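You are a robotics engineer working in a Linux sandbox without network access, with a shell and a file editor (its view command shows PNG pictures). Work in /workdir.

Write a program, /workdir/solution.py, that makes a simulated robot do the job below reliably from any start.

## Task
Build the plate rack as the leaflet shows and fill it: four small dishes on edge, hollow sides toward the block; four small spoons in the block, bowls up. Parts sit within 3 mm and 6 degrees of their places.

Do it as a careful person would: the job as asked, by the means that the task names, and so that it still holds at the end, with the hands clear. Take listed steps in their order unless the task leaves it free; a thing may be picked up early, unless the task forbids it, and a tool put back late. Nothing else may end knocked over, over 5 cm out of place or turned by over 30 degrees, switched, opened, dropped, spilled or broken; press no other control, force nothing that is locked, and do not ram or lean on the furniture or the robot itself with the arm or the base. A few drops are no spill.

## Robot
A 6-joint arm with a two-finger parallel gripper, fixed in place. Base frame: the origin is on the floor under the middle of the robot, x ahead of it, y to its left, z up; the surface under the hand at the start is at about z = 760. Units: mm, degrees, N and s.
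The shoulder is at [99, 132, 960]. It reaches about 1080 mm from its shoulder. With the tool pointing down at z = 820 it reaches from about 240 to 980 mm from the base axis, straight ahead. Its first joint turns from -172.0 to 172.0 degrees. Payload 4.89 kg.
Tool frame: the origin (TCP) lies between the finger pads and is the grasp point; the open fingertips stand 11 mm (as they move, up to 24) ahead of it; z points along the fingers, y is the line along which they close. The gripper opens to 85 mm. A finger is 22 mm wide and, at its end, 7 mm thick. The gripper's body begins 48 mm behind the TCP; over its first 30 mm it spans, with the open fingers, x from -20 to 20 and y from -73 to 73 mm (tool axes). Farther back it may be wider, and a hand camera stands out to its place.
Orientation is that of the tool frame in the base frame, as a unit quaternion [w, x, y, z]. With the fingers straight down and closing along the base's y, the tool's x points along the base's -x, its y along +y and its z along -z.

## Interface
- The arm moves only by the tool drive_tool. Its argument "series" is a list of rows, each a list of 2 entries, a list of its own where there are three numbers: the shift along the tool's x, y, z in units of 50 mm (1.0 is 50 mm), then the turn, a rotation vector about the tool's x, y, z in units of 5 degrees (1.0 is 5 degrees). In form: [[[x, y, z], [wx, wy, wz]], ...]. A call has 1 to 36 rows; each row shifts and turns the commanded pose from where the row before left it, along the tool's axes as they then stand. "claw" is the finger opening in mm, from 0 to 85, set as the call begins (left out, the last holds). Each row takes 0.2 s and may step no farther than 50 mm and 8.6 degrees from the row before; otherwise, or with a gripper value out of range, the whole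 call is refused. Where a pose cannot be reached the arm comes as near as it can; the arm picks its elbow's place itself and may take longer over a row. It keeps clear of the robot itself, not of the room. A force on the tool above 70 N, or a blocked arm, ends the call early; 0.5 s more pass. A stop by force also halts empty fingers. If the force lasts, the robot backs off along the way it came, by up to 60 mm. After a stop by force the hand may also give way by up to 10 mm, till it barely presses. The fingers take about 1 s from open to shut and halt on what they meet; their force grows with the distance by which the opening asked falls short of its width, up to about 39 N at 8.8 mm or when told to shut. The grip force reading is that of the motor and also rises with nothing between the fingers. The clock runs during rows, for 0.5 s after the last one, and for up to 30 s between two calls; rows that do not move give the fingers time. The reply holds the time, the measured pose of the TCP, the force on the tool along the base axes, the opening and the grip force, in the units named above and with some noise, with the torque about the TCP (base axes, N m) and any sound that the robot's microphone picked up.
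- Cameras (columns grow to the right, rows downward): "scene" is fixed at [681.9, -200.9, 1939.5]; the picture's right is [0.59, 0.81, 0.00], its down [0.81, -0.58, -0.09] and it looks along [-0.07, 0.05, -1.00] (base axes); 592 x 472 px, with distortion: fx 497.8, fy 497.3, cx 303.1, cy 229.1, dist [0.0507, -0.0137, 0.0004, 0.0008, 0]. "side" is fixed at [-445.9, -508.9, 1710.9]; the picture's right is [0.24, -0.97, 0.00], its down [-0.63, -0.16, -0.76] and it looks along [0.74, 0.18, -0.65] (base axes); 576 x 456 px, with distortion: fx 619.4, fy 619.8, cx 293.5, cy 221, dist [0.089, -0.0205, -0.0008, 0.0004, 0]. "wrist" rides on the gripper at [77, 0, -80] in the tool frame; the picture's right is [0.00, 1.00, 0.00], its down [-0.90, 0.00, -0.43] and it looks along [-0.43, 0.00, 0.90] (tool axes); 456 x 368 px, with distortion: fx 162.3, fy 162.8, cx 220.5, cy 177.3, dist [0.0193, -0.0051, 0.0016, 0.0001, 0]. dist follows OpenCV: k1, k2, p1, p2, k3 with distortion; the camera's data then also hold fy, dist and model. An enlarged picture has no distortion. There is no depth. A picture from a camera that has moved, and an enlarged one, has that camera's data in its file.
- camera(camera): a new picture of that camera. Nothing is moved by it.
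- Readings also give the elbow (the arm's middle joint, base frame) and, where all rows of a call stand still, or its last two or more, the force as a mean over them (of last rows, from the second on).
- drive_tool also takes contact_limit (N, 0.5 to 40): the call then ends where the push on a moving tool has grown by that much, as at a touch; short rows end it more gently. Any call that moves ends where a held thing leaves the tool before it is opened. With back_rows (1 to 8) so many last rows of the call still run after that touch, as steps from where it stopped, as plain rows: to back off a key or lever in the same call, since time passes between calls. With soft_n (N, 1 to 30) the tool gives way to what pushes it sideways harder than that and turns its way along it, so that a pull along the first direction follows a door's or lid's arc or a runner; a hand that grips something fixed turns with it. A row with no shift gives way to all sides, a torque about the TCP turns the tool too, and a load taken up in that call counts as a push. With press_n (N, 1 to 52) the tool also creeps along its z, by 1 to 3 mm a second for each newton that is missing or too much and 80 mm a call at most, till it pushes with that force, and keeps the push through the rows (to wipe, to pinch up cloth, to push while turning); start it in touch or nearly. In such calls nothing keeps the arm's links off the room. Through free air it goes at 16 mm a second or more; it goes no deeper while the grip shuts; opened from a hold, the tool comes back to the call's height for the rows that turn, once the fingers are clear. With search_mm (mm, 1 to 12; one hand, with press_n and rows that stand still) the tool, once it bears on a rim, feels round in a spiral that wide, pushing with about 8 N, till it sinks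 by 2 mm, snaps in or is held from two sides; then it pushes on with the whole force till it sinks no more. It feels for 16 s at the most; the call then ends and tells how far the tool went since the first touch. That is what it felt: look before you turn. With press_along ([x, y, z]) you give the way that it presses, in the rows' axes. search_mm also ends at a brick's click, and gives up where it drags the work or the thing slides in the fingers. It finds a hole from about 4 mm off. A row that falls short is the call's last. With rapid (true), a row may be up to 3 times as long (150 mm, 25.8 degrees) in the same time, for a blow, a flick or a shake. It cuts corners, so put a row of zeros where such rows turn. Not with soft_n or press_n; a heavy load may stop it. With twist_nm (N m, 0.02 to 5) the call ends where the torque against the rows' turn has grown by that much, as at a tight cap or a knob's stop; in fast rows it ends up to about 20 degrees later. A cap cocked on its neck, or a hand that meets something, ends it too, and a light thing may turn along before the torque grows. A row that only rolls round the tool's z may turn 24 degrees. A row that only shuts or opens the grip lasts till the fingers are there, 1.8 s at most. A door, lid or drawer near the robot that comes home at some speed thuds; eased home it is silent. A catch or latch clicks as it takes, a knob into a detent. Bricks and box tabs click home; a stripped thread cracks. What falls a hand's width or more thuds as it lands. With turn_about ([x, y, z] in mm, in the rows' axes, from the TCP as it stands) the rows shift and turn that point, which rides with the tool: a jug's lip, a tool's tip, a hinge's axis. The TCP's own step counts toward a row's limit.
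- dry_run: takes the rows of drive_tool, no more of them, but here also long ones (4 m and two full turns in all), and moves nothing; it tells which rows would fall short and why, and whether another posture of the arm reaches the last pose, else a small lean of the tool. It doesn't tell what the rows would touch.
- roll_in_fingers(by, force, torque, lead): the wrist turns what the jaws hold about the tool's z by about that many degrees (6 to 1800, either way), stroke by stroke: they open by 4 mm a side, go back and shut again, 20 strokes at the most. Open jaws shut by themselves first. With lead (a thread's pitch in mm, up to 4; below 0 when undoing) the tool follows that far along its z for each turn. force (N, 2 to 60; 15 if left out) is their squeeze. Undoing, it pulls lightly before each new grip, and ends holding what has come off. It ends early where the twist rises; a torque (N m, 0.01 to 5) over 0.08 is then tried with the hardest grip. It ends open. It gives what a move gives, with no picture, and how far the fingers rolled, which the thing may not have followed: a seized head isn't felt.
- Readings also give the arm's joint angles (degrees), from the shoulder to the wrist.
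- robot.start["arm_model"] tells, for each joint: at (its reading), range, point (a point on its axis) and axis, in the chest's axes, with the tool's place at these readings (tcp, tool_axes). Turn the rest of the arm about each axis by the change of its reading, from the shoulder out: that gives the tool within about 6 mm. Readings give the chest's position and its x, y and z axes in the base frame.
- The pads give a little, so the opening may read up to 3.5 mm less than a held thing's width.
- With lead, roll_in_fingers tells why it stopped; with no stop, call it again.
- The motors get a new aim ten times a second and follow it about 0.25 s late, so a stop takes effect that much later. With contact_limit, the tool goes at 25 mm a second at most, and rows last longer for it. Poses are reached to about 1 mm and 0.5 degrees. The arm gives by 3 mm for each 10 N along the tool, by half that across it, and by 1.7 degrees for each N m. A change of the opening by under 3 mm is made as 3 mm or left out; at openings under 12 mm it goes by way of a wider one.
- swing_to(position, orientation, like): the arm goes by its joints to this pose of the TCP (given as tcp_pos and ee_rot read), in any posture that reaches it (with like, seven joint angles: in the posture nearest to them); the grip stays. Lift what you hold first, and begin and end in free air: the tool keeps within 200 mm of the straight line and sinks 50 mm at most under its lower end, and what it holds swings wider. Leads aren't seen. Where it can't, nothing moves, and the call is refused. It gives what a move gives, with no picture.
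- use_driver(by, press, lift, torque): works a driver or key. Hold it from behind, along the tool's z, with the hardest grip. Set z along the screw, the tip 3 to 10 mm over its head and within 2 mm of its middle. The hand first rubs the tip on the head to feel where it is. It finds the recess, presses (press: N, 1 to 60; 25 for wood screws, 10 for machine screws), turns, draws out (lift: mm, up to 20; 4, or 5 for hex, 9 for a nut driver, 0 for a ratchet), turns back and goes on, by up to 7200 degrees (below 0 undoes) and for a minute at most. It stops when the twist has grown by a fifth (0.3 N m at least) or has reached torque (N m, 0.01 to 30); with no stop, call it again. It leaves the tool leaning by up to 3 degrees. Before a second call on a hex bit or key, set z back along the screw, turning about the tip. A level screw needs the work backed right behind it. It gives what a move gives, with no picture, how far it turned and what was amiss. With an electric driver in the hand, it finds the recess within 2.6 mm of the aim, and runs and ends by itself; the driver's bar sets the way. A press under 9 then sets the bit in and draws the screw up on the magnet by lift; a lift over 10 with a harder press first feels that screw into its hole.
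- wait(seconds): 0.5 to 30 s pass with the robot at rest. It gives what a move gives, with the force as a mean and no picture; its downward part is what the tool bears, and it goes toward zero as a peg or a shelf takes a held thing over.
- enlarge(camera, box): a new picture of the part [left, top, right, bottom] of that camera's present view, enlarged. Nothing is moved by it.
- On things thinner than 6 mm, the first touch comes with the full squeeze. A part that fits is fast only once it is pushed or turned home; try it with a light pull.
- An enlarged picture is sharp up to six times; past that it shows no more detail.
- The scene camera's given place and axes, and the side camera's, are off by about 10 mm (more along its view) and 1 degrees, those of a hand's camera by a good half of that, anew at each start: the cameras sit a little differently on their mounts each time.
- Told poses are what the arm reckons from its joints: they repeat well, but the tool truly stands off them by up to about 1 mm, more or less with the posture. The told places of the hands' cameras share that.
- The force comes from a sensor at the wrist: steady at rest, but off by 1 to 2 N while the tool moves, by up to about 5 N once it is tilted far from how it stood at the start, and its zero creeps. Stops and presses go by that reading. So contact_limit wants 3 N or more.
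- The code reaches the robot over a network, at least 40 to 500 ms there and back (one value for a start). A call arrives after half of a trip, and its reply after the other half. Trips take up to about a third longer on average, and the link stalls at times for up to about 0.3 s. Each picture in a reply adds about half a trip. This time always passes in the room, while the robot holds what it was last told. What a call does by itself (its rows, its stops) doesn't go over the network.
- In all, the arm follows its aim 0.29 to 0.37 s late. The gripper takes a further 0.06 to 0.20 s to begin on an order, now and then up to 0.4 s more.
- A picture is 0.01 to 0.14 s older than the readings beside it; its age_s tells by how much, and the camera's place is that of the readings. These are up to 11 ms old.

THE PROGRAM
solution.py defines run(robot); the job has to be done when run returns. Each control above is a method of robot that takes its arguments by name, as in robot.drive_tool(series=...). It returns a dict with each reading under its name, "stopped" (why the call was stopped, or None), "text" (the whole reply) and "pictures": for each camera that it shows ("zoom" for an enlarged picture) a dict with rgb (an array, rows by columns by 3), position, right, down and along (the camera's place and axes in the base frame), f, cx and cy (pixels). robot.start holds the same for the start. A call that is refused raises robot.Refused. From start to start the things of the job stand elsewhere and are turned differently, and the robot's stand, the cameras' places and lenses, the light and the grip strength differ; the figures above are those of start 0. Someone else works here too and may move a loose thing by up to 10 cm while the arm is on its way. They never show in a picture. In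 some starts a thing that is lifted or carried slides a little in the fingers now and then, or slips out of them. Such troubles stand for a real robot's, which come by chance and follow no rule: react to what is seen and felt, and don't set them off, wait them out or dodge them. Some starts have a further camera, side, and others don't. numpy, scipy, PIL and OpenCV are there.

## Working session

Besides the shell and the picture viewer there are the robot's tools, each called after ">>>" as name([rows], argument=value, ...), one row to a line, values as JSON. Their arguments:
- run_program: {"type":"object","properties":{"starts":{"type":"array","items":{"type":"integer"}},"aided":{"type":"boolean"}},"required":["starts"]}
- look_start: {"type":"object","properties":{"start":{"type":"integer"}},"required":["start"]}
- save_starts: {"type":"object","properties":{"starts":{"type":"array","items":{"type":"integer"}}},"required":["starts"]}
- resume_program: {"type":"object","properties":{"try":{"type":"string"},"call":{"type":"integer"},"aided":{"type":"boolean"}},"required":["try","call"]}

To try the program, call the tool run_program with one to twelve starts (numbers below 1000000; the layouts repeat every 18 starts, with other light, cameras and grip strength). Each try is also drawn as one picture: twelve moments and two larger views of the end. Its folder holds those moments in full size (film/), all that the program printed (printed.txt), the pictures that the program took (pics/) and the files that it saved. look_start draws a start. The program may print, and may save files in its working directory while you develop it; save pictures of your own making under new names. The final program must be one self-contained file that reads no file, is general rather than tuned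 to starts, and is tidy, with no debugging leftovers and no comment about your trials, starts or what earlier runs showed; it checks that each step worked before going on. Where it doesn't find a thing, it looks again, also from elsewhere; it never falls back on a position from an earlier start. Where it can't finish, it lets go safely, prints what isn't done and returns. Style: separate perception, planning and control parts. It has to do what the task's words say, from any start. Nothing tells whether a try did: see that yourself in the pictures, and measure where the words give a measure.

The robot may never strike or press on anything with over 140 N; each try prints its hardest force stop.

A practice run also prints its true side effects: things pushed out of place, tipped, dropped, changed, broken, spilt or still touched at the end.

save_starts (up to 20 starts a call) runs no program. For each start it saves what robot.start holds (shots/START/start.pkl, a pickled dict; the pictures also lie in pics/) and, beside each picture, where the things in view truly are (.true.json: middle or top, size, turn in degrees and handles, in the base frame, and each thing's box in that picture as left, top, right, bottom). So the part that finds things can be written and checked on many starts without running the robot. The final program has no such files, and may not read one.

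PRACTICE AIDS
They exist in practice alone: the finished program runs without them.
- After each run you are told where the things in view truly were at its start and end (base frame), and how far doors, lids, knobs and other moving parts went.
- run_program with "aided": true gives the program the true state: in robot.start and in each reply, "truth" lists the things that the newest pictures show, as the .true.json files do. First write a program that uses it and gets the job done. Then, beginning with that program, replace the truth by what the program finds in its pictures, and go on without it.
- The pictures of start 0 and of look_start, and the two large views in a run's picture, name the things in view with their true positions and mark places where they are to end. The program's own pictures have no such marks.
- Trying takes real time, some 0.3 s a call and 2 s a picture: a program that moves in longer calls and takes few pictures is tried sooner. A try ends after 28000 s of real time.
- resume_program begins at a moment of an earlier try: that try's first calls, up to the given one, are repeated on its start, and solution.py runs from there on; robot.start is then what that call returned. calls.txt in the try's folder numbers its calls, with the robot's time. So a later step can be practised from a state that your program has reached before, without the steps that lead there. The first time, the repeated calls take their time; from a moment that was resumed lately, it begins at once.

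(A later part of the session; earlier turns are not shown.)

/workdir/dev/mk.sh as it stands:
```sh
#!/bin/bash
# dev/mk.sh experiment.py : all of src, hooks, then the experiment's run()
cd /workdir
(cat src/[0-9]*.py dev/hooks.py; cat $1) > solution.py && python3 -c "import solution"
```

```bash
cd /workdir; cat src/30_planning.py src/40_control.py
```

```text
# ----------------------------------------------------------------------------------------
# Planning: the arm's postures, what is in its way, routes and grasps
# ----------------------------------------------------------------------------------------


class Posture(NamedTuple):
    angles: np.ndarray      # the first joint, the wrist's pitch and roll, and the last joint
    limbs: np.ndarray       # balls that cover the arm
    spare: float            # the angle that is left to the nearest limit


class Kinematics:
    """The arm with its elbow up, from the model that the robot gives of itself."""

    def __init__(self, start):
        model = start['arm_model']
        chest = pose(np.array(start['chest axes']).T, start['chest position'])
        self.foot, shoulder, _, elbow, forearm, link, wrist = apply(chest, model['point'])
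        left = chest[:3, :3] @ model['axis'][1]
        self.shoulder_side, self.elbow_side, self.wrist_side = np.array([shoulder, elbow, wrist]) @ left - self.foot @ left
        self.upper_arm = np.linalg.norm(np.cross(elbow - shoulder, left))
        self.forearm = np.linalg.norm(np.cross(forearm - elbow, left))
        pointing = chest[:3, :3] @ model['axis'][6]
        self.link = np.linalg.norm(np.cross(wrist - link, pointing))
        self.hand = (apply(chest, model['tcp']) - link) @ pointing
        self.low, self.high = np.delete(np.array(model['range']), 2, 0).T
        self.stand = [Solid(shift(self.foot - 50 * UP), (72, 72, 120), True),
                      Solid(shift(self.foot - [110, 0, 260]), (210, 130, 100))]

    @staticmethod
    def attitude(angles):
        swing, pitch, roll, spin = angles
        return turn(UP, swing) @ turn(EY, -pitch) @ turn(EX, roll) @ TOOL_DOWN @ turn(UP, spin)

    def posture(self, tool):
        """The arm's posture at a pose of the tool, or None if that is out of its range."""
        x, z = tool[:3, 0], tool[:3, 2]
        wrist = tool[:3, 3] - self.hand * z - self.foot
        reach = np.hypot(wrist[0], wrist[1])
        if reach < self.wrist_side + 40:
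            return None
        swing = bearing(wrist) - np.degrees(np.arcsin(self.wrist_side / reach))
        ahead, left = heading(swing), heading(swing + 90)
        roll = np.degrees(np.arcsin(np.clip(z @ left, -1, 1)))
        if abs(roll) > 80:
            return None
        link = unit(np.cross(z, left))
        pitch = bearing([link @ ahead, link[2]])
        spin = bearing([-link @ x, np.cross(link, z) @ x])
        joint = wrist - self.link * link
        span = np.hypot(joint @ ahead, joint[2])
        bend = (span ** 2 - self.upper_arm ** 2 - self.forearm ** 2) / (2 * self.upper_arm * self.forearm)
        if abs(bend) >= 1:
            return None
        bend = np.arccos(bend)
        lean = np.arctan2(joint @ ahead, joint[2]) - np.arctan2(np.sin(bend), self.upper_arm / self.forearm + np.cos(bend))
        joints = np.array([swing, np.degrees(lean), np.degrees(bend), np.degrees(lean + bend) + pitch, 90 + roll, spin])
        spare = min(*joints - self.low, *self.high - joints, joints[2] - 11, 75 - abs(roll))
        if spare < -3:
            return None
        elbow = self.upper_arm * (np.sin(lean) * ahead + np.cos(lean) * UP)
        end = joint - (self.wrist_side - self.elbow_side) * left
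        limbs = np.r_[beads(self.shoulder_side * left, elbow + self.shoulder_side * left, 9, 55),
                      beads(elbow + self.elbow_side * left, end, 11, 43),
                      beads(end - 22 * left, joint, 5, 44),
                      beads(joint - 22 * link, wrist, 4, 44)]
        return Posture(np.array([swing, pitch, roll, spin]), moved_balls(shift(self.foot), limbs), spare)


def distances(spheres, solids):
    """How far each ball is from the nearest solid."""
    if not solids:
        return np.full(len(spheres), np.inf)
    poses = np.array([solid.pose for solid in solids])
    half = np.array([solid.half for solid in solids], float)
    discs = np.array([solid.disc for solid in solids])
    local = np.abs((spheres[:, :3] - poses[:, None, :3, 3]) @ poses[:, :3, :3])
    local[discs, :, 0] = np.hypot(local[discs, :, 0], local[discs, :, 1])
    local[discs, :, 1] = 0
    beyond = local - half[:, None]
    gaps = np.linalg.norm(np.maximum(beyond, 0), axis=2) + np.minimum(beyond.max(2), 0)
    return gaps.min(0) - spheres[:, 3]


def gap_between(first, second):
    apart_by = np.linalg.norm(first[:, None, :3] - second[None, :, :3], axis=2)
    return (apart_by - first[:, None, 3] - second[None, :, 3]).min()


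class Planner:
    """Judges poses and finds routes among the solids that it is given."""

    def __init__(self, kinematics, solids):
        self.kinematics, self.solids = kinematics, solids

    def clearance(self, tool, extras=None):
        """The least gap that the arm leaves, with further balls that ride with the tool.

        A joint's limit counts like a thing in the way.
        """
        posture = self.kinematics.posture(tool)
        if posture is None:
            return -np.inf
        limbs = posture.limbs
        hand = moved_balls(tool, PALM if extras is None else np.r_[PALM, extras])
        return min(distances(np.r_[limbs[9:], hand], self.solids).min(),
                   distances(np.r_[limbs[16:], hand], self.kinematics.stand).min(),
                   gap_between(limbs[:20], hand[3:]),
                   gap_between(limbs[:9], np.r_[limbs[24:], hand[:3]]) + 10,
                   8 * (posture.spare - 4))

    def lifted(self, tool, height):
        """The pose raised to the height, and drawn in toward the robot as far as its reach demands."""
        raised = shift(0, 0, max(height - tool[2, 3], 0)) @ tool
        for back in range(0, 300, 15) if height > tool[2, 3] else []:
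            choice = shift(-back * level(tool[:3, 3] - self.kinematics.foot)) @ raised
            posture = self.kinematics.posture(choice)
            if posture and posture.spare > 7:
                return choice
        return raised

    def path(self, start, goal, height, bulge):
        """Poses that rise to the height, cross while the wrist turns, and sink, with eased corners."""
        ends = [self.kinematics.posture(tool) for tool in (start, goal)]
        a, b = start[:3, 3], goal[:3, 3]
        spin = apart(start, goal)[1] if None in ends else np.abs(ends[1].angles - ends[0].angles)[1:].sum()
        over_a, over_b = (self.lifted(tool, height)[:3, 3] for tool in (start, goal))
        middle = (over_a + over_b) / 2 + bulge * level(a + b)
        keys = np.c_[[a, over_a, middle, over_b, b], [0, 0, 0.5, 1, 1]]
        steps = np.diff(keys, axis=0)
        times = np.r_[0, np.cumsum(np.maximum(np.linalg.norm(steps[:, :3], axis=1) / 38, steps[:, 3] * spin / 6))]
        marks = np.linspace(0, times[-1], int(np.ceil(times[-1])) + 1)
        keys = np.array([np.interp(marks, times + 1e-9 * np.arange(5), column) for column in keys.T]).T
        keys = ndimage.convolve1d(np.r_[keys, keys[-1:]], [0.25, 0.5, 0.25], axis=0, mode='nearest')
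        poses = []
        for *place, share in keys:
            attitude = blend(start, goal, share) if None in ends else \
                self.kinematics.attitude((1 - share) * ends[0].angles + share * ends[1].angles)
            poses.append(pose(attitude[:3, :3], place))
        return poses

    def routes(self, start, goal, extras):
        """Free routes between two poses, the short and roomy ones first."""
        limits = [max(self.clearance(tool, extras), -60) for tool in (start, goal)]
        if limits[1] < -2:
            return
        top = max(start[2, 3], goal[2, 3])
        shapes = [(-np.inf, 0)] + [(top + rise, bulge) for bulge in (0, -90, 90) for rise in (0, 40, 80, 130, 200, 300)]
        tight = []
        for shape in shapes:
            poses = self.path(start, goal, *shape)
            checked = poses + [blend(a, b, 0.5) for a, b in zip([start] + poses, poses)]
            wanted = np.full(len(checked), 30.0)
            for end, limit in zip((start, goal), limits):
                aside = [np.hypot(*(tool - end)[:2, 3]) + 2 * apart(end, tool)[1] for tool in checked]
                wanted = np.minimum(wanted, limit + np.array(aside) / 4 - 2)
            gaps = np.array([self.clearance(tool, extras) for tool in checked])
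            if np.all(gaps >= wanted):
                yield poses
            elif np.all(gaps >= np.minimum(wanted, 10)):
                tight.append((np.min(gaps - wanted), poses))
        for _, poses in sorted(tight, key=lambda entry: -entry[0]):
            yield poses

    def viewpoints(self, mount, target, distance, extras):
        """Pairs of poses that see the target from two sides, the nearest and most upright first."""
        slants = [(0, 0)] + [(degrees, way) for degrees in (20, 40) for way in range(0, 360, 45)]
        wishes = sorted(itertools.product((0, 180, 45, -45, 90, -90, 135, -135), slants),
                        key=lambda wish: min(abs(wish[0]), 190 - abs(wish[0])) + 3 * wish[1][0])
        for further, (spin, (degrees, way)) in itertools.product((0, 80, 170), wishes):
            middle = turn(heading(way), degrees) @ frame([0, 0, 0], -UP, -level(target)) @ turn(UP, spin)
            pair = [view_pose(mount, target, distance + further, middle @ turn(EX, side)) for side in (14, -14)]
            if all(self.clearance(tool, extras) > 22 for tool in pair):
                yield pair

    def circuit(self, mount, target, distance, extras):
        """Poses that see the target from all round, with the hand turned in different ways."""
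        for index, spin in enumerate((-80, 0, 0, 80, 150)):
            upright = frame([0, 0, 0], -UP, -level(target)) @ turn(UP, spin)
            for tilt, aside in itertools.product((25, 12), (0, 40, -40, 80, -80, 120, -120)):
                attitude = turn(heading(bearing(target) + 144 * index + aside), tilt) @ upright
                tool = view_pose(mount, target, distance, attitude)
                if self.clearance(tool, extras) > 22:
                    yield tool
                    break


def view_pose(mount, target, distance, attitude):
    """The tool's pose that shows the target clear of the fingers, along the attitude's z."""
    axes = (attitude @ turn(EY, 6))[:3, :3]
    return pose(axes, target - distance * attitude[:3, 2] - axes @ mount[:3, 3])


class Thing:
    def __init__(self, kind, where):
        self.kind, self.pose = kind, where

    @property
    def middle(self):
        return apply(self.pose, self.kind.middle)


class Bench:
    """What is known of the table: the base with the parts on it, the leaflet, and the loose things."""

    def __init__(self):
        self.table, self.base, self.leaflet = TABLE, None, None
        self.built, self.loose, self.fixtures, self.row = {}, [], [], [-350, 350]

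    def missing(self, kind):
        return sum(place.kind is kind and place not in self.built for step in STEPS for place in step)

    def at_hand(self, thing):
        """Tells whether a thing that was seen is loose, and not in the clutter behind the leaflet."""
        return apply(inverse(self.leaflet), thing.middle)[1] < 250 and all(
            np.linalg.norm(apply(self.base @ where, place.kind.middle) - thing.middle) > 22 for place, where in self.built.items())

    def note(self, things):
        self.loose = things
        self.row += [apply(inverse(self.leaflet), thing.middle)[0] for thing in things]

    def things(self, without=None):
        """The solids of all that stands up from the table."""
        if self.leaflet is None:
            return [Solid(shift(0, 0, self.table), (3000, 3000, LEAFLET_HEIGHT + 10))]
        solids = BASE.bulk(self.base) + LEAFLET.bulk(self.leaflet) + self.outskirts()
        for place, where in self.built.items():
            solids += place.kind.bulk(self.base @ where)
        return solids + [solid for thing in self.loose if thing is not without for solid in thing.kind.bulk(thing.pose)]

    def outskirts(self):
        """The table behind the leaflet and beyond the ends of the row of parts counts as cluttered."""
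        return [Solid(self.leaflet @ shift(x, y, 0), (500, 500, LEAFLET_HEIGHT))
                for x, y in ((min(self.row) - 650, 470), (max(self.row) + 615, 470), (0, 790))]

    def solids(self, without=None):
        boards = Solid(shift(0, 0, self.table - 92), (3000, 3000, 100))
        return [boards] + self.fixtures + self.things(without)


class Grasp(NamedTuple):
    """The tool's pose on a thing, the thing's pose in the tool once it is lifted, and what speaks against it."""
    tool: np.ndarray
    held: np.ndarray
    opening: float
    cost: float
    slack: float = 3    # how far short of that pose the hand may be stopped


def firm_grasp(tool, *details):
    return Grasp(tool, inverse(tool), *details)


def divider_grasps(where):
    """On the top bar, leaning so that the camera sees the legs from the side."""
    for lean, pitch, way in itertools.product((20, -20), (0, 20, -20), (EX, -EX)):
        tool = turn(EX, lean) @ frame([0, 0, 0], -UP, way) @ turn(EY, pitch) @ shift(0, 0, -6)
        yield firm_grasp(tool, 20, abs(pitch) / 3)


def block_grasps(where):
    for pitch, offset, way in itertools.product((0, 20, -20), (0, 25, -25), (EX, -EX)):
        tool = frame([offset, 0, -4], -UP, way) @ turn(EY, pitch)
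        yield firm_grasp(tool, 58, abs(pitch) / 4 + abs(offset) / 4)


def dish_grasps(where, tilt=48, opening=16):
    """Leaning outward, one finger low under the brim and one over it; the brim then turns flat to the pads."""
    sin, cos = np.sin(np.radians(tilt)), np.cos(np.radians(tilt))
    middle = ((RIM + BRIM) * cos + 1.5 * sin) / 2
    depth = (DISH_HEIGHT - 1 - (middle + opening / 2 + 7) * sin) / cos
    for direction, side in itertools.product(range(0, 360, 12), (1, -1)):
        outward = heading(direction)
        along, across = -(sin * outward + cos * UP), cos * outward - sin * UP
        tool = frame(middle * across + (depth - fingertip(opening)) * along, along, side * np.cross(across, along))
        held = frame([0, -side, fingertip(2) + BRIM + 0.5], -side * EY, -UP)
        yield Grasp(tool, held, opening, -20 * (where[2, :3] @ outward))


def spoon_grasps(where, opening=19):
    """Leaning over the bowl, on the edges of the handle."""
    for tilt in (50, 55, 45, 60):
        along = rotation(EY * tilt) @ -UP
        tool = frame([-19, 0, 1] - fingertip(opening) * along, along, UP)
        yield firm_grasp(tool, opening, abs(tilt - 50) / 2, 6)


class Handling(NamedTuple):
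    """How a kind of part is taken and set down."""
    grasps: Callable
    width: float        # the opening at which the fingers hold it
    pivot: tuple        # the point about which it can turn in the fingers
    play: tuple         # how far it may sit off in the fingers: shifts and turns in its own axes
    hover: float        # the height above its place at which it is clear of the rack
    way_in: tuple       # steps from there to just over its seat: along the base, and up
    push: float         # the force with which it may be pushed in
    search: float       # how far round the hand may feel for its seat
    short: float        # how far above its place the hand has to stop
    slack: float        # how much higher still it may be let go
    release: float      # the opening that lets it go


HANDLING = {
    DIVIDER: Handling(divider_grasps, 2 * WIRE, pivot=(0, 0, 0), play=(2, 0.4, 1, 2, 1, 0.2),
                      hover=140, way_in=((0, HOLE_DEPTH + 4),), push=8, search=2.5, short=-3, slack=7, release=14),
    BLOCK: Handling(block_grasps, BLOCK_WIDTH, pivot=(0, 0, -16), play=(2, 0.3, 1, 0.3, 2, 0.2),
                    hover=40, way_in=((0, DOWEL_HEIGHT + 4),), push=8, search=2.5, short=-3, slack=4.5, release=60),
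    DISH: Handling(dish_grasps, 2.2, pivot=(65, 0, 0), play=(0, 0, 0.3, 0.5, 0.5, 2),
                   hover=135, way_in=((-6.7, 128), (-6.7, 108.5), (3.8, 108), (3.3, 14), (0, 12)),
                   push=8, search=0, short=-4, slack=14, release=12.5),
    SPOON: Handling(spoon_grasps, HANDLE_WIDTH, pivot=(-12, 0, 0), play=(2, 0.3, 0.3, 0.5, 2, 0.5),
                    hover=70, way_in=((0, SLOT_DEPTH + 4),), push=4, search=0, short=4, slack=6, release=19)}


def rate_delivery(planner, goal, held, opening):
    """The room that the arm has while it sets a held thing into the goal."""
    tool = goal @ inverse(held)
    return min(planner.clearance(shift(0, 0, 20) @ tool, fingers(opening)) + 10,
               planner.clearance(tool) + 8, planner.clearance(tool @ shift(0, 0, -30)) + 25,
               planner.clearance(shift(0, 0, 130) @ tool))


def plan_grasps(kinematics, bench, thing, place):
    """The grasps with which the thing can be brought to the place, as (merit, grasp, its pose on the base)."""
    planner, things, plans = Planner(kinematics, bench.solids(thing)), bench.things(thing), []
    for grasp in HANDLING[thing.kind].grasps(thing.pose):
        tool = thing.pose @ grasp.tool
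        room = min(planner.clearance(tool) + 8, planner.clearance(tool @ shift(0, 0, -40)),
                   planner.clearance(shift(0, 0, 130) @ tool),
                   2 * distances(moved_balls(tool, fingers(grasp.opening)), things).min() + 16)
        for twin in place.kind.twins if room > 4 else []:
            goal = bench.base @ place.pose @ twin
            least = min(room, rate_delivery(planner, goal, grasp.held, grasp.opening), 28)
            if least > 4:
                first, last = (kinematics.posture(end).angles[1:] for end in (tool, goal @ inverse(grasp.held)))
                effort = np.abs(last - first).sum() / 50 + (abs(first[2]) + abs(last[2])) / 100
                plans.append((least - effort - grasp.cost, grasp, place.pose @ twin))
    return sorted(plans, key=lambda plan: -plan[0])


# ----------------------------------------------------------------------------------------
# Control: the arm and its camera
# ----------------------------------------------------------------------------------------


class Mishap(Exception):
    """A step did not go as it should."""


class Arm:
    """Moves the tool and keeps track of the pose that it was last told to take."""

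    def __init__(self, robot):
        self.robot, self.reading = robot, robot.start
        self.aim = self.tool

    @property
    def tool(self):
        w, x, y, z = self.reading['ee_rot']
        return pose(Rotation.from_quat([x, y, z, w]).as_matrix(), self.reading['tcp_pos'])

    @property
    def opening(self):
        return self.reading['width']

    def rows(self, poses):
        steps = [inverse(a) @ b for a, b in zip([self.aim] + poses, poses)]
        return [[(step[:3, 3] / 50).tolist(), (rotation_vector(step) / 5).tolist()] for step in steps]

    def can_follow(self, poses):
        every = len(poses) // 36 + 1
        return 'would fall short' not in self.robot.dry_run(series=self.rows(poses[::-every][::-1]))

    def follow(self, poses, **options):
        """Goes through the poses; tells whether nothing stopped the arm."""
        while poses:
            batch, poses = poses[:36], poses[36:]
            try:
                self.reading = self.robot.drive_tool(series=self.rows(batch), **options)
            except self.robot.Refused as refusal:
                raise Mishap(f'a move was refused: {refusal}') from refusal
            if self.reading['stopped']:
                self.aim = self.tool
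                return False
            self.aim = batch[-1]
        return True

    def travel(self, poses, **options):
        """A long move through free air that has to arrive."""
        for _ in range(3):
            rows = []
            for goal in poses:
                rows += line(rows[-1] if rows else self.aim, goal, 48, 8)
            if not self.follow(rows + rows[-1:], **options):
                raise Mishap(f'the arm was stopped: {self.reading["stopped"]}')
            distance, angle = apart(self.tool, poses[-1])
            if distance < 4 and angle < 2:
                self.aim = blend(self.aim, self.tool, 0.4)
                return
            self.aim, poses = self.tool, poses[-1:]
        raise Mishap('the arm fell short')

    def move(self, goal, step=20, **options):
        return self.follow(line(self.aim, goal, step, step / 4), **options)

    def creep(self, goal, near=1.5, push=8):
        """Feels its way toward the goal; tells whether it came that near to it."""
        for force in (4, push):
            arrived = self.move(goal, 3, contact_limit=force)
            if arrived or apart(self.tool, goal)[0] < near:
                break
        self.rest()
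        return apart(self.tool, goal)[0] < near + arrived

    def search(self, width, push):
        """Pushes down and feels round in a spiral until the load sinks."""
        self.follow([self.aim] * 2, press_n=push, search_mm=width, press_along=(-self.aim[2, :3]).tolist())
        self.aim = self.tool
        self.rest()

    def settle(self, goal, points, tolerance=0.5):
        """Corrects the pose until these points of the tool are where the goal has them."""
        for _ in range(5):
            if np.linalg.norm(apply(goal, points) - apply(self.tool, points), axis=1).max() < tolerance:
                break
            self.aim = blend(self.aim, self.tool, 0.5)
            self.move(goal, 8)

    def grip(self, opening):
        self.follow([self.aim], claw=opening)
        self.rest()

    def rest(self):
        self.follow([self.aim])


def told_eye(picture):
    return frame(picture['position'], picture['along'], picture['right'])


class Camera:
    """The camera on the hand, and where on the hand it is believed to sit."""

    def __init__(self, arm):
        self.arm, self.mount, self.offsets = arm, HAND_CAMERA, []
        self.whole = arm.robot.start['pictures'].get('wrist') or arm.robot.camera(camera='wrist')['pictures']['wrist']

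    def look(self, points=None):
        """A new picture, enlarged to the points if some are given."""
        tool = self.arm.tool
        whole = View(self.whole, tool @ self.mount)
        pixels = whole.project(points) if points is not None else np.array([[0, 0], whole.size])
        low = np.clip(pixels.min(0) - 3, 0, whole.size - 40)
        high = np.clip(pixels.max(0) + 3, low + 40, whole.size)
        picture = self.arm.robot.enlarge(camera='wrist', box=[*map(float, low), *map(float, high)])['pictures']['zoom']
        exact = told_eye(picture) @ inverse(HAND_CAMERA)
        self.offsets.append(tool[:3, 3] - exact[:3, 3])
        exact = shift(np.mean(self.offsets[-12:], axis=0)) @ exact
        return View(picture, exact @ self.mount, exact, self.arm.opening)


class Pilot:
    """Takes the tool along free routes, with its load: a thing whose pose is given in the tool's axes."""

    def __init__(self, arm, bench):
        self.arm, self.bench, self.load = arm, bench, None
        self.kinematics = Kinematics(arm.robot.start)

    @property
    def planner(self):
        return Planner(self.kinematics, self.bench.solids())

    def extras(self, opening=None):
        """The balls that cover the fingers and the load."""
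        spheres = [fingers(width) for width in (self.arm.opening, opening) if width is not None]
        if self.load:
            spheres.append(moved_balls(self.load.pose, self.load.kind.balls))
        return np.concatenate(spheres)

    def go(self, goal, opening=None):
        """Tells whether there was a route to the goal."""
        options = {} if opening is None or self.load else {'claw': opening}
        for poses in itertools.islice(self.planner.routes(self.arm.aim, goal, self.extras(opening)), 4):
            if self.arm.can_follow(poses):
                self.arm.travel(poses, **options)
                return True
        return False
```

```bash
cd /workdir; cat src/50_scout.py src/60_build.py; cat dev/tools.py; cat dev/none.py
```

```text
# ----------------------------------------------------------------------------------------
# The job: looking round
# ----------------------------------------------------------------------------------------


class Scout:
    """Takes the camera round the table and keeps the bench up to date."""

    def __init__(self, pilot):
        self.pilot, self.arm, self.bench, self.camera = pilot, pilot.arm, pilot.bench, Camera(pilot.arm)
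        self.misses = []

    def begin(self):
        rise = max(self.bench.table + 400 - self.arm.aim[2, 3], 1)
        self.arm.travel([shift(0, 0, rise) @ self.arm.aim], claw=85)
        self.seek_base()
        self.calibrate(470)
        self.survey()
        self.calibrate(230)

    def overlook(self, spot, half):
        """A picture from high above of the square round a spot, or None if the arm can't get there."""
        for lean in (0.15, 0.35, 0.55, 0.75):
            attitude = frame(spot, lean * level(spot) - UP, -level(spot))
            tool = view_pose(self.camera.mount, spot, 480 * np.hypot(1, lean), attitude)
            if self.pilot.planner.clearance(tool) > 22 and self.pilot.go(tool, 85):
                return self.camera.look(apply(frame(spot, UP, level(spot)), corners([-half, half], [-half, half], [0])))
        return None

    def seek_base(self):
        """Looks where the overhead camera suggests the base, then all round."""
        picture = self.arm.robot.camera(camera='scene')['pictures']['scene']
        view, top = View(picture, told_eye(picture)), shift(0, 0, self.bench.table + BASE_HEIGHT)
        hints = Survey([view], view.on_plane(view.centre, top)[0], 650).candidates(BASE.outline, top, range(0, 180, 3), 2)
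        ring = [apply(top, radius * heading(degrees)) for radius in (550, 800) for degrees in range(-90, 91, 30)]
        for spot in [hint[:3, 3] for hint in hints] + ring:
            view = self.overlook(spot, 240)
            sighting = view and sight_base(view, spot)
            if sighting:
                self.bench.base = sighting.pose
                return
        raise Mishap('the base was not found')

    def calibrate(self, distance):
        """Measures the camera's mount and the base's pose together, on the base's holes."""
        bench = self.bench
        for _ in range(4):
            sightings = []
            for tool in self.pilot.planner.circuit(self.camera.mount, bench.base[:3, 3], distance, self.pilot.extras()):
                if self.pilot.go(tool):
                    sighting = sight_base(self.camera.look(BASE.hull(bench.base, distance / 10)), bench.base[:3, 3])
                    if sighting:
                        bench.base = sighting.pose
                        sightings.append(sighting)
            if len(sightings) < 4:
                self.seek_base()
                continue
            mount, base, error = calibrate(sightings, bench.base)
            if error < distance / 300:
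                self.camera.mount, bench.base, bench.table = mount, base, base[2, 3] - BASE_HEIGHT
                return
        raise Mishap('the hand camera could not be measured')

    def sweep(self, further, count):
        """Pictures along an arc round the robot that runs so much further out than the base."""
        middle = self.bench.base[:3, 3]
        radius = np.hypot(*middle[:2]) + further
        angles = bearing(middle) + np.degrees(170 / radius) * np.arange(-count, count + 1)
        if bearing(self.arm.aim[:3, 3]) > bearing(middle):
            angles = angles[::-1]
        views = [self.overlook(radius * heading(degrees) + middle[2] * UP, 230) for degrees in angles]
        return [view for view in views if view]

    def survey(self):
        """Finds the leaflet, the base and all parts that are not on it; looks on while some are missing."""
        bench, views = self.bench, self.sweep(0, 3)
        for further, count in ((260, 3), (-130, 3), (400, 3)):
            views += self.sweep(further, count)
            survey, near = Survey(views, bench.base[:3, 3], 720), Survey(views, bench.base[:3, 3], 400)
            if bench.leaflet is None:
                bench.leaflet = next((result.pose for result in find(near, LEAFLET, bench.table, 1)), None)
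            if bench.leaflet is not None:
                bench.note([thing for kind in HANDLING if bench.missing(kind) for thing in self.loose_things(survey, kind)])
            if len(bench.loose) == sum(map(bench.missing, HANDLING)):
                return

    def loose_things(self, survey, kind):
        """As many of a kind as are missing on the rack; a spot where a near look showed none counts less."""
        def credit(result):
            return result.quality - 0.2 * sum(miss.kind is kind and apart(miss.pose, result.pose)[0] < 20 for miss in self.misses)

        found = find(survey, kind, self.bench.table, self.bench.missing(kind) + 2)
        things = [Thing(kind, result.pose) for result in sorted(found, key=credit, reverse=True)]
        return [thing for thing in things if self.bench.at_hand(thing)][:self.bench.missing(kind)]

    def find_base(self):
        """Measures the base anew, with whatever is on it."""
        bench = self.bench
        tops = [moved_outline(where, place.kind.outline) for place, where in bench.built.items() if place.kind is BLOCK]
        rack = Kind('rack', np.concatenate([BASE.outline] + tops), [])
        lie = LIES[BASE][0]._replace(turns=range(0, 360, 3), least=0.35)
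        found = find(Survey(self.sweep(0, 1), bench.base[:3, 3], 400), rack, bench.table, 1, [lie])
        if not found:
            raise Mishap('the base was not found again')
        bench.base = min((found[0].pose @ twin for twin in BASE.twins), key=lambda where: apart(where, bench.base)[1])
        first, second = (fit_rack([view], bench.base, bench.built).pose for view in self.views_of(BASE.hull(bench.base, 10), 330))
        bench.base = blend(first, second, 0.5)

    def views_of(self, points, distance, opening=None):
        """Two near pictures of the points, from different sides."""
        target = points.mean(0)
        pairs = self.pilot.planner.viewpoints(self.camera.mount, target, distance, self.pilot.extras(opening))
        for pair in itertools.islice(pairs, 8):
            pair.sort(key=lambda tool: apart(tool, self.arm.aim)[0])
            views = [self.camera.look(points) for tool in pair if self.pilot.go(tool, opening)]
            if len(views) == 2:
                return views
        raise Mishap('no way was found to a near view')

    def inspect(self, thing):
        """Measures a loose thing from near by."""
        views = self.views_of(thing.kind.hull(thing.pose, 12), 220, 20)
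        lie = LIES[thing.kind][0]
        result = fit(views, thing.kind.outline, thing.pose, lie.spread)
        if result.quality < 0.75 * lie.least:
            self.misses.append(thing)
            raise Mishap(f'a {thing.kind.name} is not where it was seen')
        thing.pose = result.pose

    def confirm(self, thing):
        """Checks from where the hand is that the thing has stayed in its place."""
        view = self.camera.look(thing.kind.hull(thing.pose, 8))
        if fit([view], thing.kind.outline, thing.pose, (1, 1, 1, 0.5, 0.5, 0.5), (4, 2), 0.7).quality < 0.3:
            raise Mishap(f'a {thing.kind.name} has moved')

    def follow_base(self, least=0.0):
        """Keeps up with the base, which slides easily; shifts below 'least' are put down to the view."""
        bench = self.bench
        result = fit_rack([self.camera.look(BASE.hull(bench.base, 10))], bench.base, bench.built)
        if result.quality < 0.48:
            raise Mishap('the base has moved')
        if np.abs(BASE.hull(result.pose) - BASE.hull(bench.base)).max() > least:
            bench.base = result.pose

    def sight_slots(self):
        """The base's pose as the block's slots show it from here."""
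        base, seat = self.bench.base, self.bench.built[STEPS[1][0]]
        view = self.camera.look(BLOCK.hull(base @ seat, 10))
        result = fit([view], moved_outline(seat, BLOCK.outline), base, (2, 2, 0, 0, 0, 1), about=base @ seat)
        if result.quality < 0.35:
            raise Mishap('the base has moved')
        return result.pose

    def view_load(self):
        load = self.pilot.load
        if load.kind is not SPOON:
            return self.camera.look(load.kind.hull(self.arm.tool @ load.pose, 25))
        view = self.camera.look(apply(self.arm.tool @ load.pose, corners([-85, 45], [-10, 10], [-8, 8])))
        view.opening = None
        return view

    def check_load(self):
        """Measures how the load sits in the fingers."""
        load, view = self.pilot.load, self.view_load()
        result = fit_held(view, load.kind, view.tool @ load.pose, HANDLING[load.kind].pivot, HANDLING[load.kind].play)
        if result.quality < 0.3:
            raise Mishap(f'the {load.kind.name} is not seen in the fingers')
        load.pose = inverse(view.tool) @ result.pose

    def load_stays(self, place):
        """Tells whether the load, sunk into its place, still sits in the fingers as it did."""
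        load, view = self.pilot.load, self.view_load()
        where = view.tool @ load.pose
        rows = above(self.bench.base[2, 3] + place.sunk, where, held_outline(load.kind, apply(inverse(where), view.eye[:3, 3])))
        return fit([view], rows, where, (2, 1, 1, 2, 2, 1), (5, 2), 0.7).quality > 0.3

    def sees(self, place):
        """Tells whether the part that was just let go stands in its place; in doubt it looks from two more sides."""
        where = self.bench.base @ self.bench.built[place]
        points = place.kind.hull(where, 10)
        view = self.camera.look(points)
        if place.kind is SPOON:
            view.opening = None
        return stands([view], place, self.bench) > 0.35 or stands(self.views_of(points, 240), place, self.bench) > 0.3


# ----------------------------------------------------------------------------------------
# The job: building
# ----------------------------------------------------------------------------------------


class Builder:
    """Works through the leaflet's steps."""

    def __init__(self, robot):
        self.arm, self.bench = Arm(robot), Bench()
        self.pilot = Pilot(self.arm, self.bench)
        self.scout = Scout(self.pilot)
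        self.seat = self.origin = None

    def build(self):
        self.scout.begin()
        for step in STEPS:
            for place in self.ordered(step):
                self.fill(place)
        self.rise()

    def ordered(self, step):
        """Spoons go in from the robot's side, so the farthest slot comes first."""
        if step[0].kind is not SPOON:
            return step
        return sorted(step, key=lambda place: -np.linalg.norm((self.bench.base @ place.pose)[:2, 3]))

    def fill(self, place):
        for attempt in range(8):
            try:
                if attempt:
                    self.recover(give_back=attempt % 3 == 0)
                if place not in self.bench.built:
                    if not self.pilot.load:
                        self.pick(place)
                    self.deliver(place)
                    self.release(place)
                self.check(place)
                return
            except Mishap as mishap:
                print(f'{place.kind.name.capitalize()}: {mishap}.')
        raise Mishap(f'a {place.kind.name} could not be set in')

    def holds(self):
        load = self.pilot.load
        return load is not None and abs(self.arm.opening - HANDLING[load.kind].width) < 1.5

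    def rise(self):
        arm = self.arm
        arm.move(self.pilot.planner.lifted(arm.aim, min(self.bench.table + 300, arm.aim[2, 3] + 130)), 10)

    def recover(self, give_back):
        """Gets clear, and looks anew at whatever may have changed."""
        self.arm.rest()
        if not self.holds():
            self.let_go(self.arm.opening + 10)
        self.rise()
        self.scout.find_base()
        if self.pilot.load and give_back:
            self.give_back()
        if not self.pilot.load:
            self.scout.survey()

    def let_go(self, opening):
        self.arm.grip(min(opening, 85))
        self.pilot.load = None
        self.arm.move(self.arm.aim @ shift(0, 0, -45), 9)

    def give_back(self):
        """Sets the load down where it was taken."""
        kind = self.pilot.load.kind
        if self.pilot.go(shift(0, 0, 130) @ self.origin):
            self.arm.creep(self.origin)
            self.let_go(HANDLING[kind].release)

    def choose(self, place):
        """The loose thing that is best taken for the place."""
        merits = {}
        for thing in self.bench.loose:
            plans = plan_grasps(self.pilot.kinematics, self.bench, thing, place) if thing.kind is place.kind else []
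            if plans:
                merits[thing] = plans[0][0] - apart(thing.pose, self.bench.base)[0] / 20
        if not merits:
            raise Mishap(f'no {place.kind.name} can be taken')
        return max(merits, key=merits.get)

    def pick(self, place):
        arm, thing = self.arm, self.choose(place)
        self.scout.inspect(thing)
        for _, grasp, self.seat in plan_grasps(self.pilot.kinematics, self.bench, thing, place)[:8]:
            tool = thing.pose @ grasp.tool
            if self.pilot.go(tool @ shift(0, 0, -40), grasp.opening):
                break
        else:
            raise Mishap(f'no way was found to a {thing.kind.name}')
        self.scout.confirm(thing)
        near = tool @ shift(0, 0, -fingertip(grasp.opening) - 4)
        arm.move(near, 8)
        arm.settle(near, [[0, 0, fingertip(grasp.opening)]])
        if not arm.creep(tool, grasp.slack):
            raise Mishap(f'the fingers met something beside a {thing.kind.name}')
        arm.grip(0)
        held = shift((inverse(arm.tool) @ tool)[:3, 3] * [1, 0, 1]) @ grasp.held
        self.pilot.load, self.origin = Thing(thing.kind, held), arm.tool
        self.bench.loose.remove(thing)
        if thing.kind is DIVIDER:
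            self.bench.fixtures.append(SOCKETS._replace(pose=thing.pose @ SOCKETS.pose))
        arm.move(shift(0, 0, 40) @ arm.aim, 5)
        arm.move(shift(0, 0, 110 if thing.kind is DIVIDER else 90) @ arm.aim, 15)
        if not self.holds():
            raise Mishap('it is not in the fingers as it should be')

    def deliver(self, place):
        arm, load, handling, base = self.arm, self.pilot.load, HANDLING[place.kind], self.bench.base

        def carrying(along, up, across=0.0):
            return base @ shift(along, across, up) @ self.seat @ inverse(load.pose)

        along, up = handling.way_in[0]
        if not self.pilot.go(carrying(along, handling.hover)):
            raise Mishap('no way was found to carry it')
        if handling.hover > up + 60:
            self.scout.check_load()
            if not (self.pilot.go(carrying(along, handling.hover)) and self.pilot.go(carrying(along, up + 10))):
                raise Mishap('no way was found to lower it')
        if place.kind is SPOON:
            base = self.scout.sight_slots()
        else:
            self.scout.follow_base(3 if place.kind is DISH else 0)
            base = self.bench.base
        self.scout.check_load()
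        for along, up in handling.way_in:
            if not arm.creep(carrying(along, up), 4):
                raise Mishap('it met something on its way in')
        foot = load.kind.hull(load.pose)
        foot = foot[np.argsort(apply(arm.tool, foot)[:, 2])[:4]]
        for across in (0, 1.5, -1.5, 3, -3) if place.kind is SPOON else (0, 0, 0):
            arm.move(carrying(0, up, across), 6)
            arm.settle(carrying(0, up, across), foot)
            goal = carrying(0, handling.short, across)
            if not arm.creep(goal, handling.slack, handling.push) and handling.search:
                arm.search(handling.search, handling.push)
            if not self.holds():
                raise Mishap('it has left the fingers')
            if apart(arm.tool, goal)[0] < handling.slack and (place.kind is DISH or self.scout.load_stays(place)):
                return
            arm.move(shift(0, 0, carrying(0, up)[2, 3] - arm.aim[2, 3]) @ arm.aim, 6)
            if handling.search:
                self.scout.follow_base()
                base = self.bench.base
            self.scout.check_load()
        raise Mishap('it does not go in')

    def release(self, place):
        self.let_go(HANDLING[place.kind].release)
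        self.bench.built[place] = self.seat
        if HANDLING[place.kind].search:
            self.scout.follow_base()

    def check(self, place):
        if not self.scout.sees(place):
            del self.bench.built[place]
            raise Mishap('it is not in its place')

    def give_up(self):
        """Sets down what is held and takes the hand clear."""
        try:
            self.arm.rest()
            if self.holds():
                self.rise()
                self.give_back()
            self.rise()
        except Mishap as mishap:
            print(f'While clearing up: {mishap}.')


def run(robot):
    builder = Builder(robot)
    try:
        builder.build()
    except Mishap as mishap:
        builder.give_up()
        left = [f'{builder.bench.missing(kind)} x {kind.name}' for kind in HANDLING if builder.bench.missing(kind)]
        print(f'Not done, since {mishap}. Not on the rack: {", ".join(left) or "nothing"}.')
import pickle,glob,json,sys,os,time
for f in sorted(glob.glob('/workdir/src/[0-9]*.py')): exec(compile(open(f).read(),f,'exec'))
np.set_printoptions(precision=2,suppress=True,linewidth=200)
U=unit([-1,-1,0]); V=unit([1,-1,0])
def load(path):
    if not path.endswith('.pkl'): path=f'/workdir/runs/{path}/log.pkl'
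    out=[]
    for d in pickle.load(open(path,'rb')):
        v=View.__new__(View); v.__dict__.update(d); out.append(v)
    return out
def draw(v,items=None,scale=1,text=''):
    im=cv2.resize(v.rgb,None,fx=scale,fy=scale,interpolation=cv2.INTER_CUBIC)
    if items is None: items=[f[:2] for f in v.fits[-6:]]; text+=' '+' '.join('%.2f'%f[2] for f in v.fits[-6:])
    for rows,T in items:
        P=apply(T,rows[:,:3]); side=unit(np.cross(rows[:,3:6]@T[:3,:3].T,P-v.eye[:3,3]))
        for sg in (1,-1):
            Q=P+sg*side*rows[:,6:7]
            for q,h in zip(v.project(Q),v.shows(Q)):
                if np.abs(q).max()<5000: cv2.circle(im,tuple(np.int32(np.round(((q+.5)*scale-.5)*16))),14,(0,255,0) if h else (255,0,0),-1,cv2.LINE_AA,4)
    cv2.putText(im,text,(3,14),0,.45,(255,255,0),1,cv2.LINE_AA)
    return im
def show(ims,path='/workdir/pics/a.png',cols=3):
    h=max(i.shape[0] for i in ims); w=max(i.shape[1] for i in ims); rows=-(-len(ims)//cols); W=np.zeros((rows*h,min(cols,len(ims))*w,3),np.uint8)
    for k,i in enumerate(ims): W[k//cols*h:k//cols*h+i.shape[0],k%cols*w:k%cols*w+i.shape[1]]=i
    cv2.imwrite(path,W[...,::-1])
if __name__=='__main__':
    L=load(sys.argv[1]); sc=float(sys.argv[2]); idx=[int(i) for i in sys.argv[3:]] or range(len(L))
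    show([draw(L[i],None,sc,'%d t%.0f'%(i,L[i].clock)) for i in idx],cols=max(1,int(4.2/sc)))
```

```bash
cd /workdir; dev/mk.sh dev/none.py; ls runs | tail -5
```

```text
026_start1
026_start12
026_start2
026_start4
026_start9
```

>>> run_program(starts=[18,27,20,22])

```text
start 18: the program ran to its end; ended at 1040 s after 648 calls; force stops 0; side effects: none; picture: runs/027_start18/film.png
truly, at the start (base frame, mm): plate rack base middle [606.0, -216.0, 776.0], turned -131.0 degrees; wire divider middle [464.0, -384.0, 833.0], turned -135.0 degrees; wire divider middle [442.0, -407.0, 833.0], turned -135.0 degrees; wire divider middle [419.0, -429.0, 833.0], turned -135.0 degrees; wire divider middle [396.0, -452.0, 833.0], turned -135.0 degrees; wire divider middle [374.0, -475.0, 833.0], turned -135.0 degrees; small steel dish middle [868.0, 112.0, 777.0], turned 47.0 degrees; small steel dish middle [755.0, -10.0, 777.0], turned 47.0 degrees; small steel dish middle [1042.0, 26.0, 777.0], turned 57.0 degrees; small steel dish middle [877.0, -122.0, 777.0], turned 47.0 degrees; spoon block middle [386.0, -321.0, 798.0], turned -48.0 degrees; small steel spoon middle [318.0, -464.0, 778.0], turned -135.0 degrees; small steel spoon middle [296.0, -487.0, 778.0], turned -135.0 degrees; small steel spoon middle [273.0, -509.0, 778.0], turned -135.0 degrees; small steel spoon middle [250.0, -532.0, 778.0], turned -135.0 degrees; plate rack leaflet middle [696.0, -413.0, 893.0], turned -135.0 degrees
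truly, at the end (base frame, mm): plate rack base middle [606.0, -217.0, 776.0], turned -131.0 degrees; wire divider middle [690.0, -120.0, 831.0], turned -131.0 degrees; wire divider middle [670.0, -143.0, 831.0], turned -131.0 degrees; wire divider middle [651.0, -165.0, 831.0], turned -131.0 degrees; wire divider middle [631.0, -188.0, 831.0], turned -131.0 degrees; wire divider middle [610.0, -213.0, 831.0], turned -131.0 degrees; small steel dish middle [680.0, -128.0, 849.0], turned -37.0 degrees; small steel dish middle [662.0, -150.0, 850.0], turned -38.0 degrees; small steel dish middle [622.0, -195.0, 850.0], turned -41.0 degrees; small steel dish middle [645.0, -176.0, 850.0], turned -37.0 degrees; spoon block middle [547.0, -285.0, 810.0], turned 49.0 degrees; small steel spoon middle [583.0, -317.0, 864.0], turned -131.0 degrees; small steel spoon middle [561.0, -297.0, 864.0], turned -131.0 degrees; small steel spoon middle [539.0, -277.0, 864.0], turned -131.0 degrees; small steel spoon middle [514.0, -257.0, 864.0], turned -131.0 degrees; plate rack leaflet middle [696.0, -413.0, 893.0], turned -135.0 degrees

start 27: the program ran to its end; ended at 1527 s after 989 calls; force stops 0; side effects: none; picture: runs/027_start27/film.png
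truly, at the start (base frame, mm): plate rack base middle [686.0, -304.0, 776.0], turned -135.0 degrees; wire divider middle [535.0, -455.0, 833.0], turned -135.0 degrees; wire divider middle [512.0, -478.0, 833.0], turned -135.0 degrees; wire divider middle [490.0, -500.0, 833.0], turned -135.0 degrees; wire divider middle [467.0, -523.0, 833.0], turned -135.0 degrees; wire divider middle [445.0, -545.0, 833.0], turned -135.0 degrees; small steel dish middle [912.0, 56.0, 777.0], turned 50.0 degrees; small steel dish middle [806.0, -71.0, 777.0], turned 50.0 degrees; small steel dish middle [1120.0, -11.0, 776.0], turned 9.0 degrees; small steel dish middle [933.0, -178.0, 777.0], turned 50.0 degrees; spoon block middle [622.0, -162.0, 790.0], turned 96.0 degrees; small steel spoon middle [389.0, -535.0, 778.0], turned -135.0 degrees; small steel spoon middle [366.0, -557.0, 778.0], turned -135.0 degrees; small steel spoon middle [344.0, -580.0, 778.0], turned -135.0 degrees; small steel spoon middle [321.0, -603.0, 778.0], turned -135.0 degrees; small blue board middle [421.0, -513.0, 771.0], turned -135.0 degrees
truly, at the end (base frame, mm): plate rack base middle [686.0, -304.0, 776.0], turned -135.0 degrees; wire divider middle [774.0, -215.0, 831.0], turned -135.0 degrees; wire divider middle [548.0, -477.0, 780.0], turned 36.0 degrees; wire divider middle [732.0, -258.0, 831.0], turned -135.0 degrees; wire divider middle [711.0, -279.0, 831.0], turned -135.0 degrees; wire divider middle [752.0, -238.0, 831.0], turned -135.0 degrees; small steel dish middle [912.0, 56.0, 777.0], turned 50.0 degrees; small steel dish middle [806.0, -71.0, 777.0], turned 50.0 degrees; small steel dish middle [1120.0, -11.0, 776.0], turned 9.0 degrees; small steel dish middle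 [933.0, -178.0, 777.0], turned 50.0 degrees; spoon block middle [622.0, -162.0, 790.0], turned 96.0 degrees; small steel spoon middle [389.0, -535.0, 778.0], turned -135.0 degrees; small steel spoon middle [366.0, -557.0, 778.0], turned -135.0 degrees; small steel spoon middle [344.0, -580.0, 778.0], turned -135.0 degrees; small steel spoon middle [321.0, -602.0, 778.0], turned -135.0 degrees; plate rack leaflet middle [770.0, -487.0, 893.0], turned -134.0 degrees
t241 Divider: the arm was stopped: stopped in row 9: the held thing left the tool; the commanded pose is now the measured one.
t587 Divider: no divider can be taken.
t721 Divider: a divider is not where it was seen.
t857 Divider: a divider is not where it was seen.
t993 Divider: a divider is not where it was seen.
t1144 Divider: no divider can be taken.
t1290 Divider: a divider is not where it was seen.
t1426 Divider: a divider is not where it was seen.
t1522 Divider: a divider is not where it was seen.
t1527 Not done, since a divider could not be set in. Not on the rack: 1 x divider, 1 x block, 4 x dish, 4 x spoon.

start 20: the program ran to its end; ended at 1116 s after 743 calls; force stops 0; side effects: none; picture: runs/027_start20/film.png
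truly, at the start (base frame, mm): plate rack base middle [526.0, -202.0, 776.0], turned -144.0 degrees; wire divider middle [394.0, -384.0, 833.0], turned -135.0 degrees; wire divider middle [371.0, -407.0, 833.0], turned -135.0 degrees; wire divider middle [348.0, -430.0, 833.0], turned -135.0 degrees; wire divider middle [326.0, -452.0, 833.0], turned -135.0 degrees; wire divider middle [303.0, -475.0, 833.0], turned -135.0 degrees; small steel dish middle [801.0, 117.0, 777.0], turned 45.0 degrees; small steel dish middle [683.0, 0.0, 777.0], turned 45.0 degrees; small steel dish middle [1005.0, 10.0, 777.0], turned -126.0 degrees; small steel dish middle [859.0, -168.0, 777.0], turned 48.0 degrees; spoon block middle [267.0, -337.0, 798.0], turned -45.0 degrees; small steel spoon middle [247.0, -464.0, 778.0], turned -135.0 degrees; small steel spoon middle [225.0, -487.0, 778.0], turned -135.0 degrees; small steel spoon middle [202.0, -509.0, 778.0], turned -135.0 degrees; small steel spoon middle [180.0, -532.0, 778.0], turned -135.0 degrees; large blue board middle [801.0, 0.0, 764.0], turned -135.0 degrees
truly, at the end (base frame, mm): plate rack base middle [525.0, -204.0, 776.0], turned -148.0 degrees; wire divider middle [631.0, -137.0, 831.0], turned -148.0 degrees; wire divider middle [578.0, -171.0, 831.0], turned -148.0 degrees; wire divider middle [606.0, -153.0, 831.0], turned -148.0 degrees; wire divider middle [126.0, -376.0, 764.0], turned 135.0 degrees; wire divider middle [554.0, -186.0, 831.0], turned -148.0 degrees; small steel dish middle [801.0, 117.0, 777.0], turned 45.0 degrees; small steel dish middle [683.0, 0.0, 777.0], turned 45.0 degrees; small steel dish middle [1005.0, 10.0, 777.0], turned -126.0 degrees; small steel dish middle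 [859.0, -168.0, 777.0], turned 48.0 degrees; spoon block middle [262.0, -332.0, 798.0], turned -50.0 degrees; small steel spoon middle [248.0, -463.0, 778.0], turned -134.0 degrees; small steel spoon middle [225.0, -487.0, 778.0], turned -135.0 degrees; small steel spoon middle [200.0, -508.0, 778.0], turned -135.0 degrees; small steel spoon middle [180.0, -532.0, 778.0], turned -135.0 degrees
t273 Divider: a divider is not where it was seen.
t462 Divider: it is not in the fingers as it should be.
t606 Divider: no divider can be taken.
t882 Divider: no divider can be taken.
t1026 Divider: no divider can be taken.
t1046 Divider: the base was not found again.
t1059 Divider: the base was not found again.
t1072 Divider: the base was not found again.
t1084 Divider: the base was not found again.
t1096 Divider: the base was not found again.
t1108 Divider: the base was not found again.
t1116 Not done, since a divider could not be set in. Not on the rack: 1 x divider, 1 x block, 4 x dish, 4 x spoon.

start 22: the program ran to its end; ended at 1153 s after 860 calls; force stops 0; side effects: none; picture: runs/027_start22/film.png
truly, at the start (base frame, mm): plate rack base middle [650.0, -340.0, 776.0], turned -135.0 degrees; wire divider middle [500.0, -490.0, 833.0], turned -135.0 degrees; wire divider middle [477.0, -513.0, 833.0], turned -135.0 degrees; wire divider middle [454.0, -536.0, 833.0], turned -135.0 degrees; wire divider middle [432.0, -558.0, 833.0], turned -135.0 degrees; wire divider middle [409.0, -581.0, 833.0], turned -135.0 degrees; small steel dish middle [926.0, 21.0, 777.0], turned 43.0 degrees; small steel dish middle [804.0, -92.0, 777.0], turned 43.0 degrees; small steel dish middle [1085.0, -74.0, 777.0], turned -145.0 degrees; small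 steel dish middle [957.0, -231.0, 777.0], turned 52.0 degrees; spoon block middle [491.0, -296.0, 790.0], turned 101.0 degrees; small steel spoon middle [353.0, -570.0, 778.0], turned -135.0 degrees; small steel spoon middle [331.0, -593.0, 778.0], turned -135.0 degrees; small steel spoon middle [308.0, -615.0, 778.0], turned -135.0 degrees; small steel spoon middle [286.0, -638.0, 778.0], turned -135.0 degrees
truly, at the end (base frame, mm): plate rack base middle [650.0, -339.0, 776.0], turned -135.0 degrees; wire divider middle [741.0, -249.0, 831.0], turned -135.0 degrees; wire divider middle [720.0, -271.0, 831.0], turned -135.0 degrees; wire divider middle [698.0, -291.0, 831.0], turned -135.0 degrees; wire divider middle [677.0, -313.0, 831.0], turned -135.0 degrees; wire divider middle [654.0, -336.0, 831.0], turned -135.0 degrees; small steel dish middle [689.0, -298.0, 850.0], turned 138.0 degrees; small steel dish middle [731.0, -258.0, 849.0], turned -43.0 degrees; small steel dish middle [669.0, -321.0, 849.0], turned 134.0 degrees; small steel dish middle [711.0, -278.0, 849.0], turned -44.0 degrees; spoon block middle [586.0, -402.0, 810.0], turned 45.0 degrees; small steel spoon middle [619.0, -435.0, 864.0], turned -136.0 degrees; small steel spoon middle [597.0, -412.0, 864.0], turned -135.0 degrees; small steel spoon middle [579.0, -394.0, 864.0], turned -135.0 degrees; small steel spoon middle [557.0, -372.0, 864.0], turned -136.0 degrees; plate rack leaflet middle [732.0, -520.0, 893.0], turned -135.0 degrees
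t490 Dish: it does not go in.
t656 Dish: it is not in the fingers as it should be.
t755 Dish: it is not in the fingers as it should be.
```

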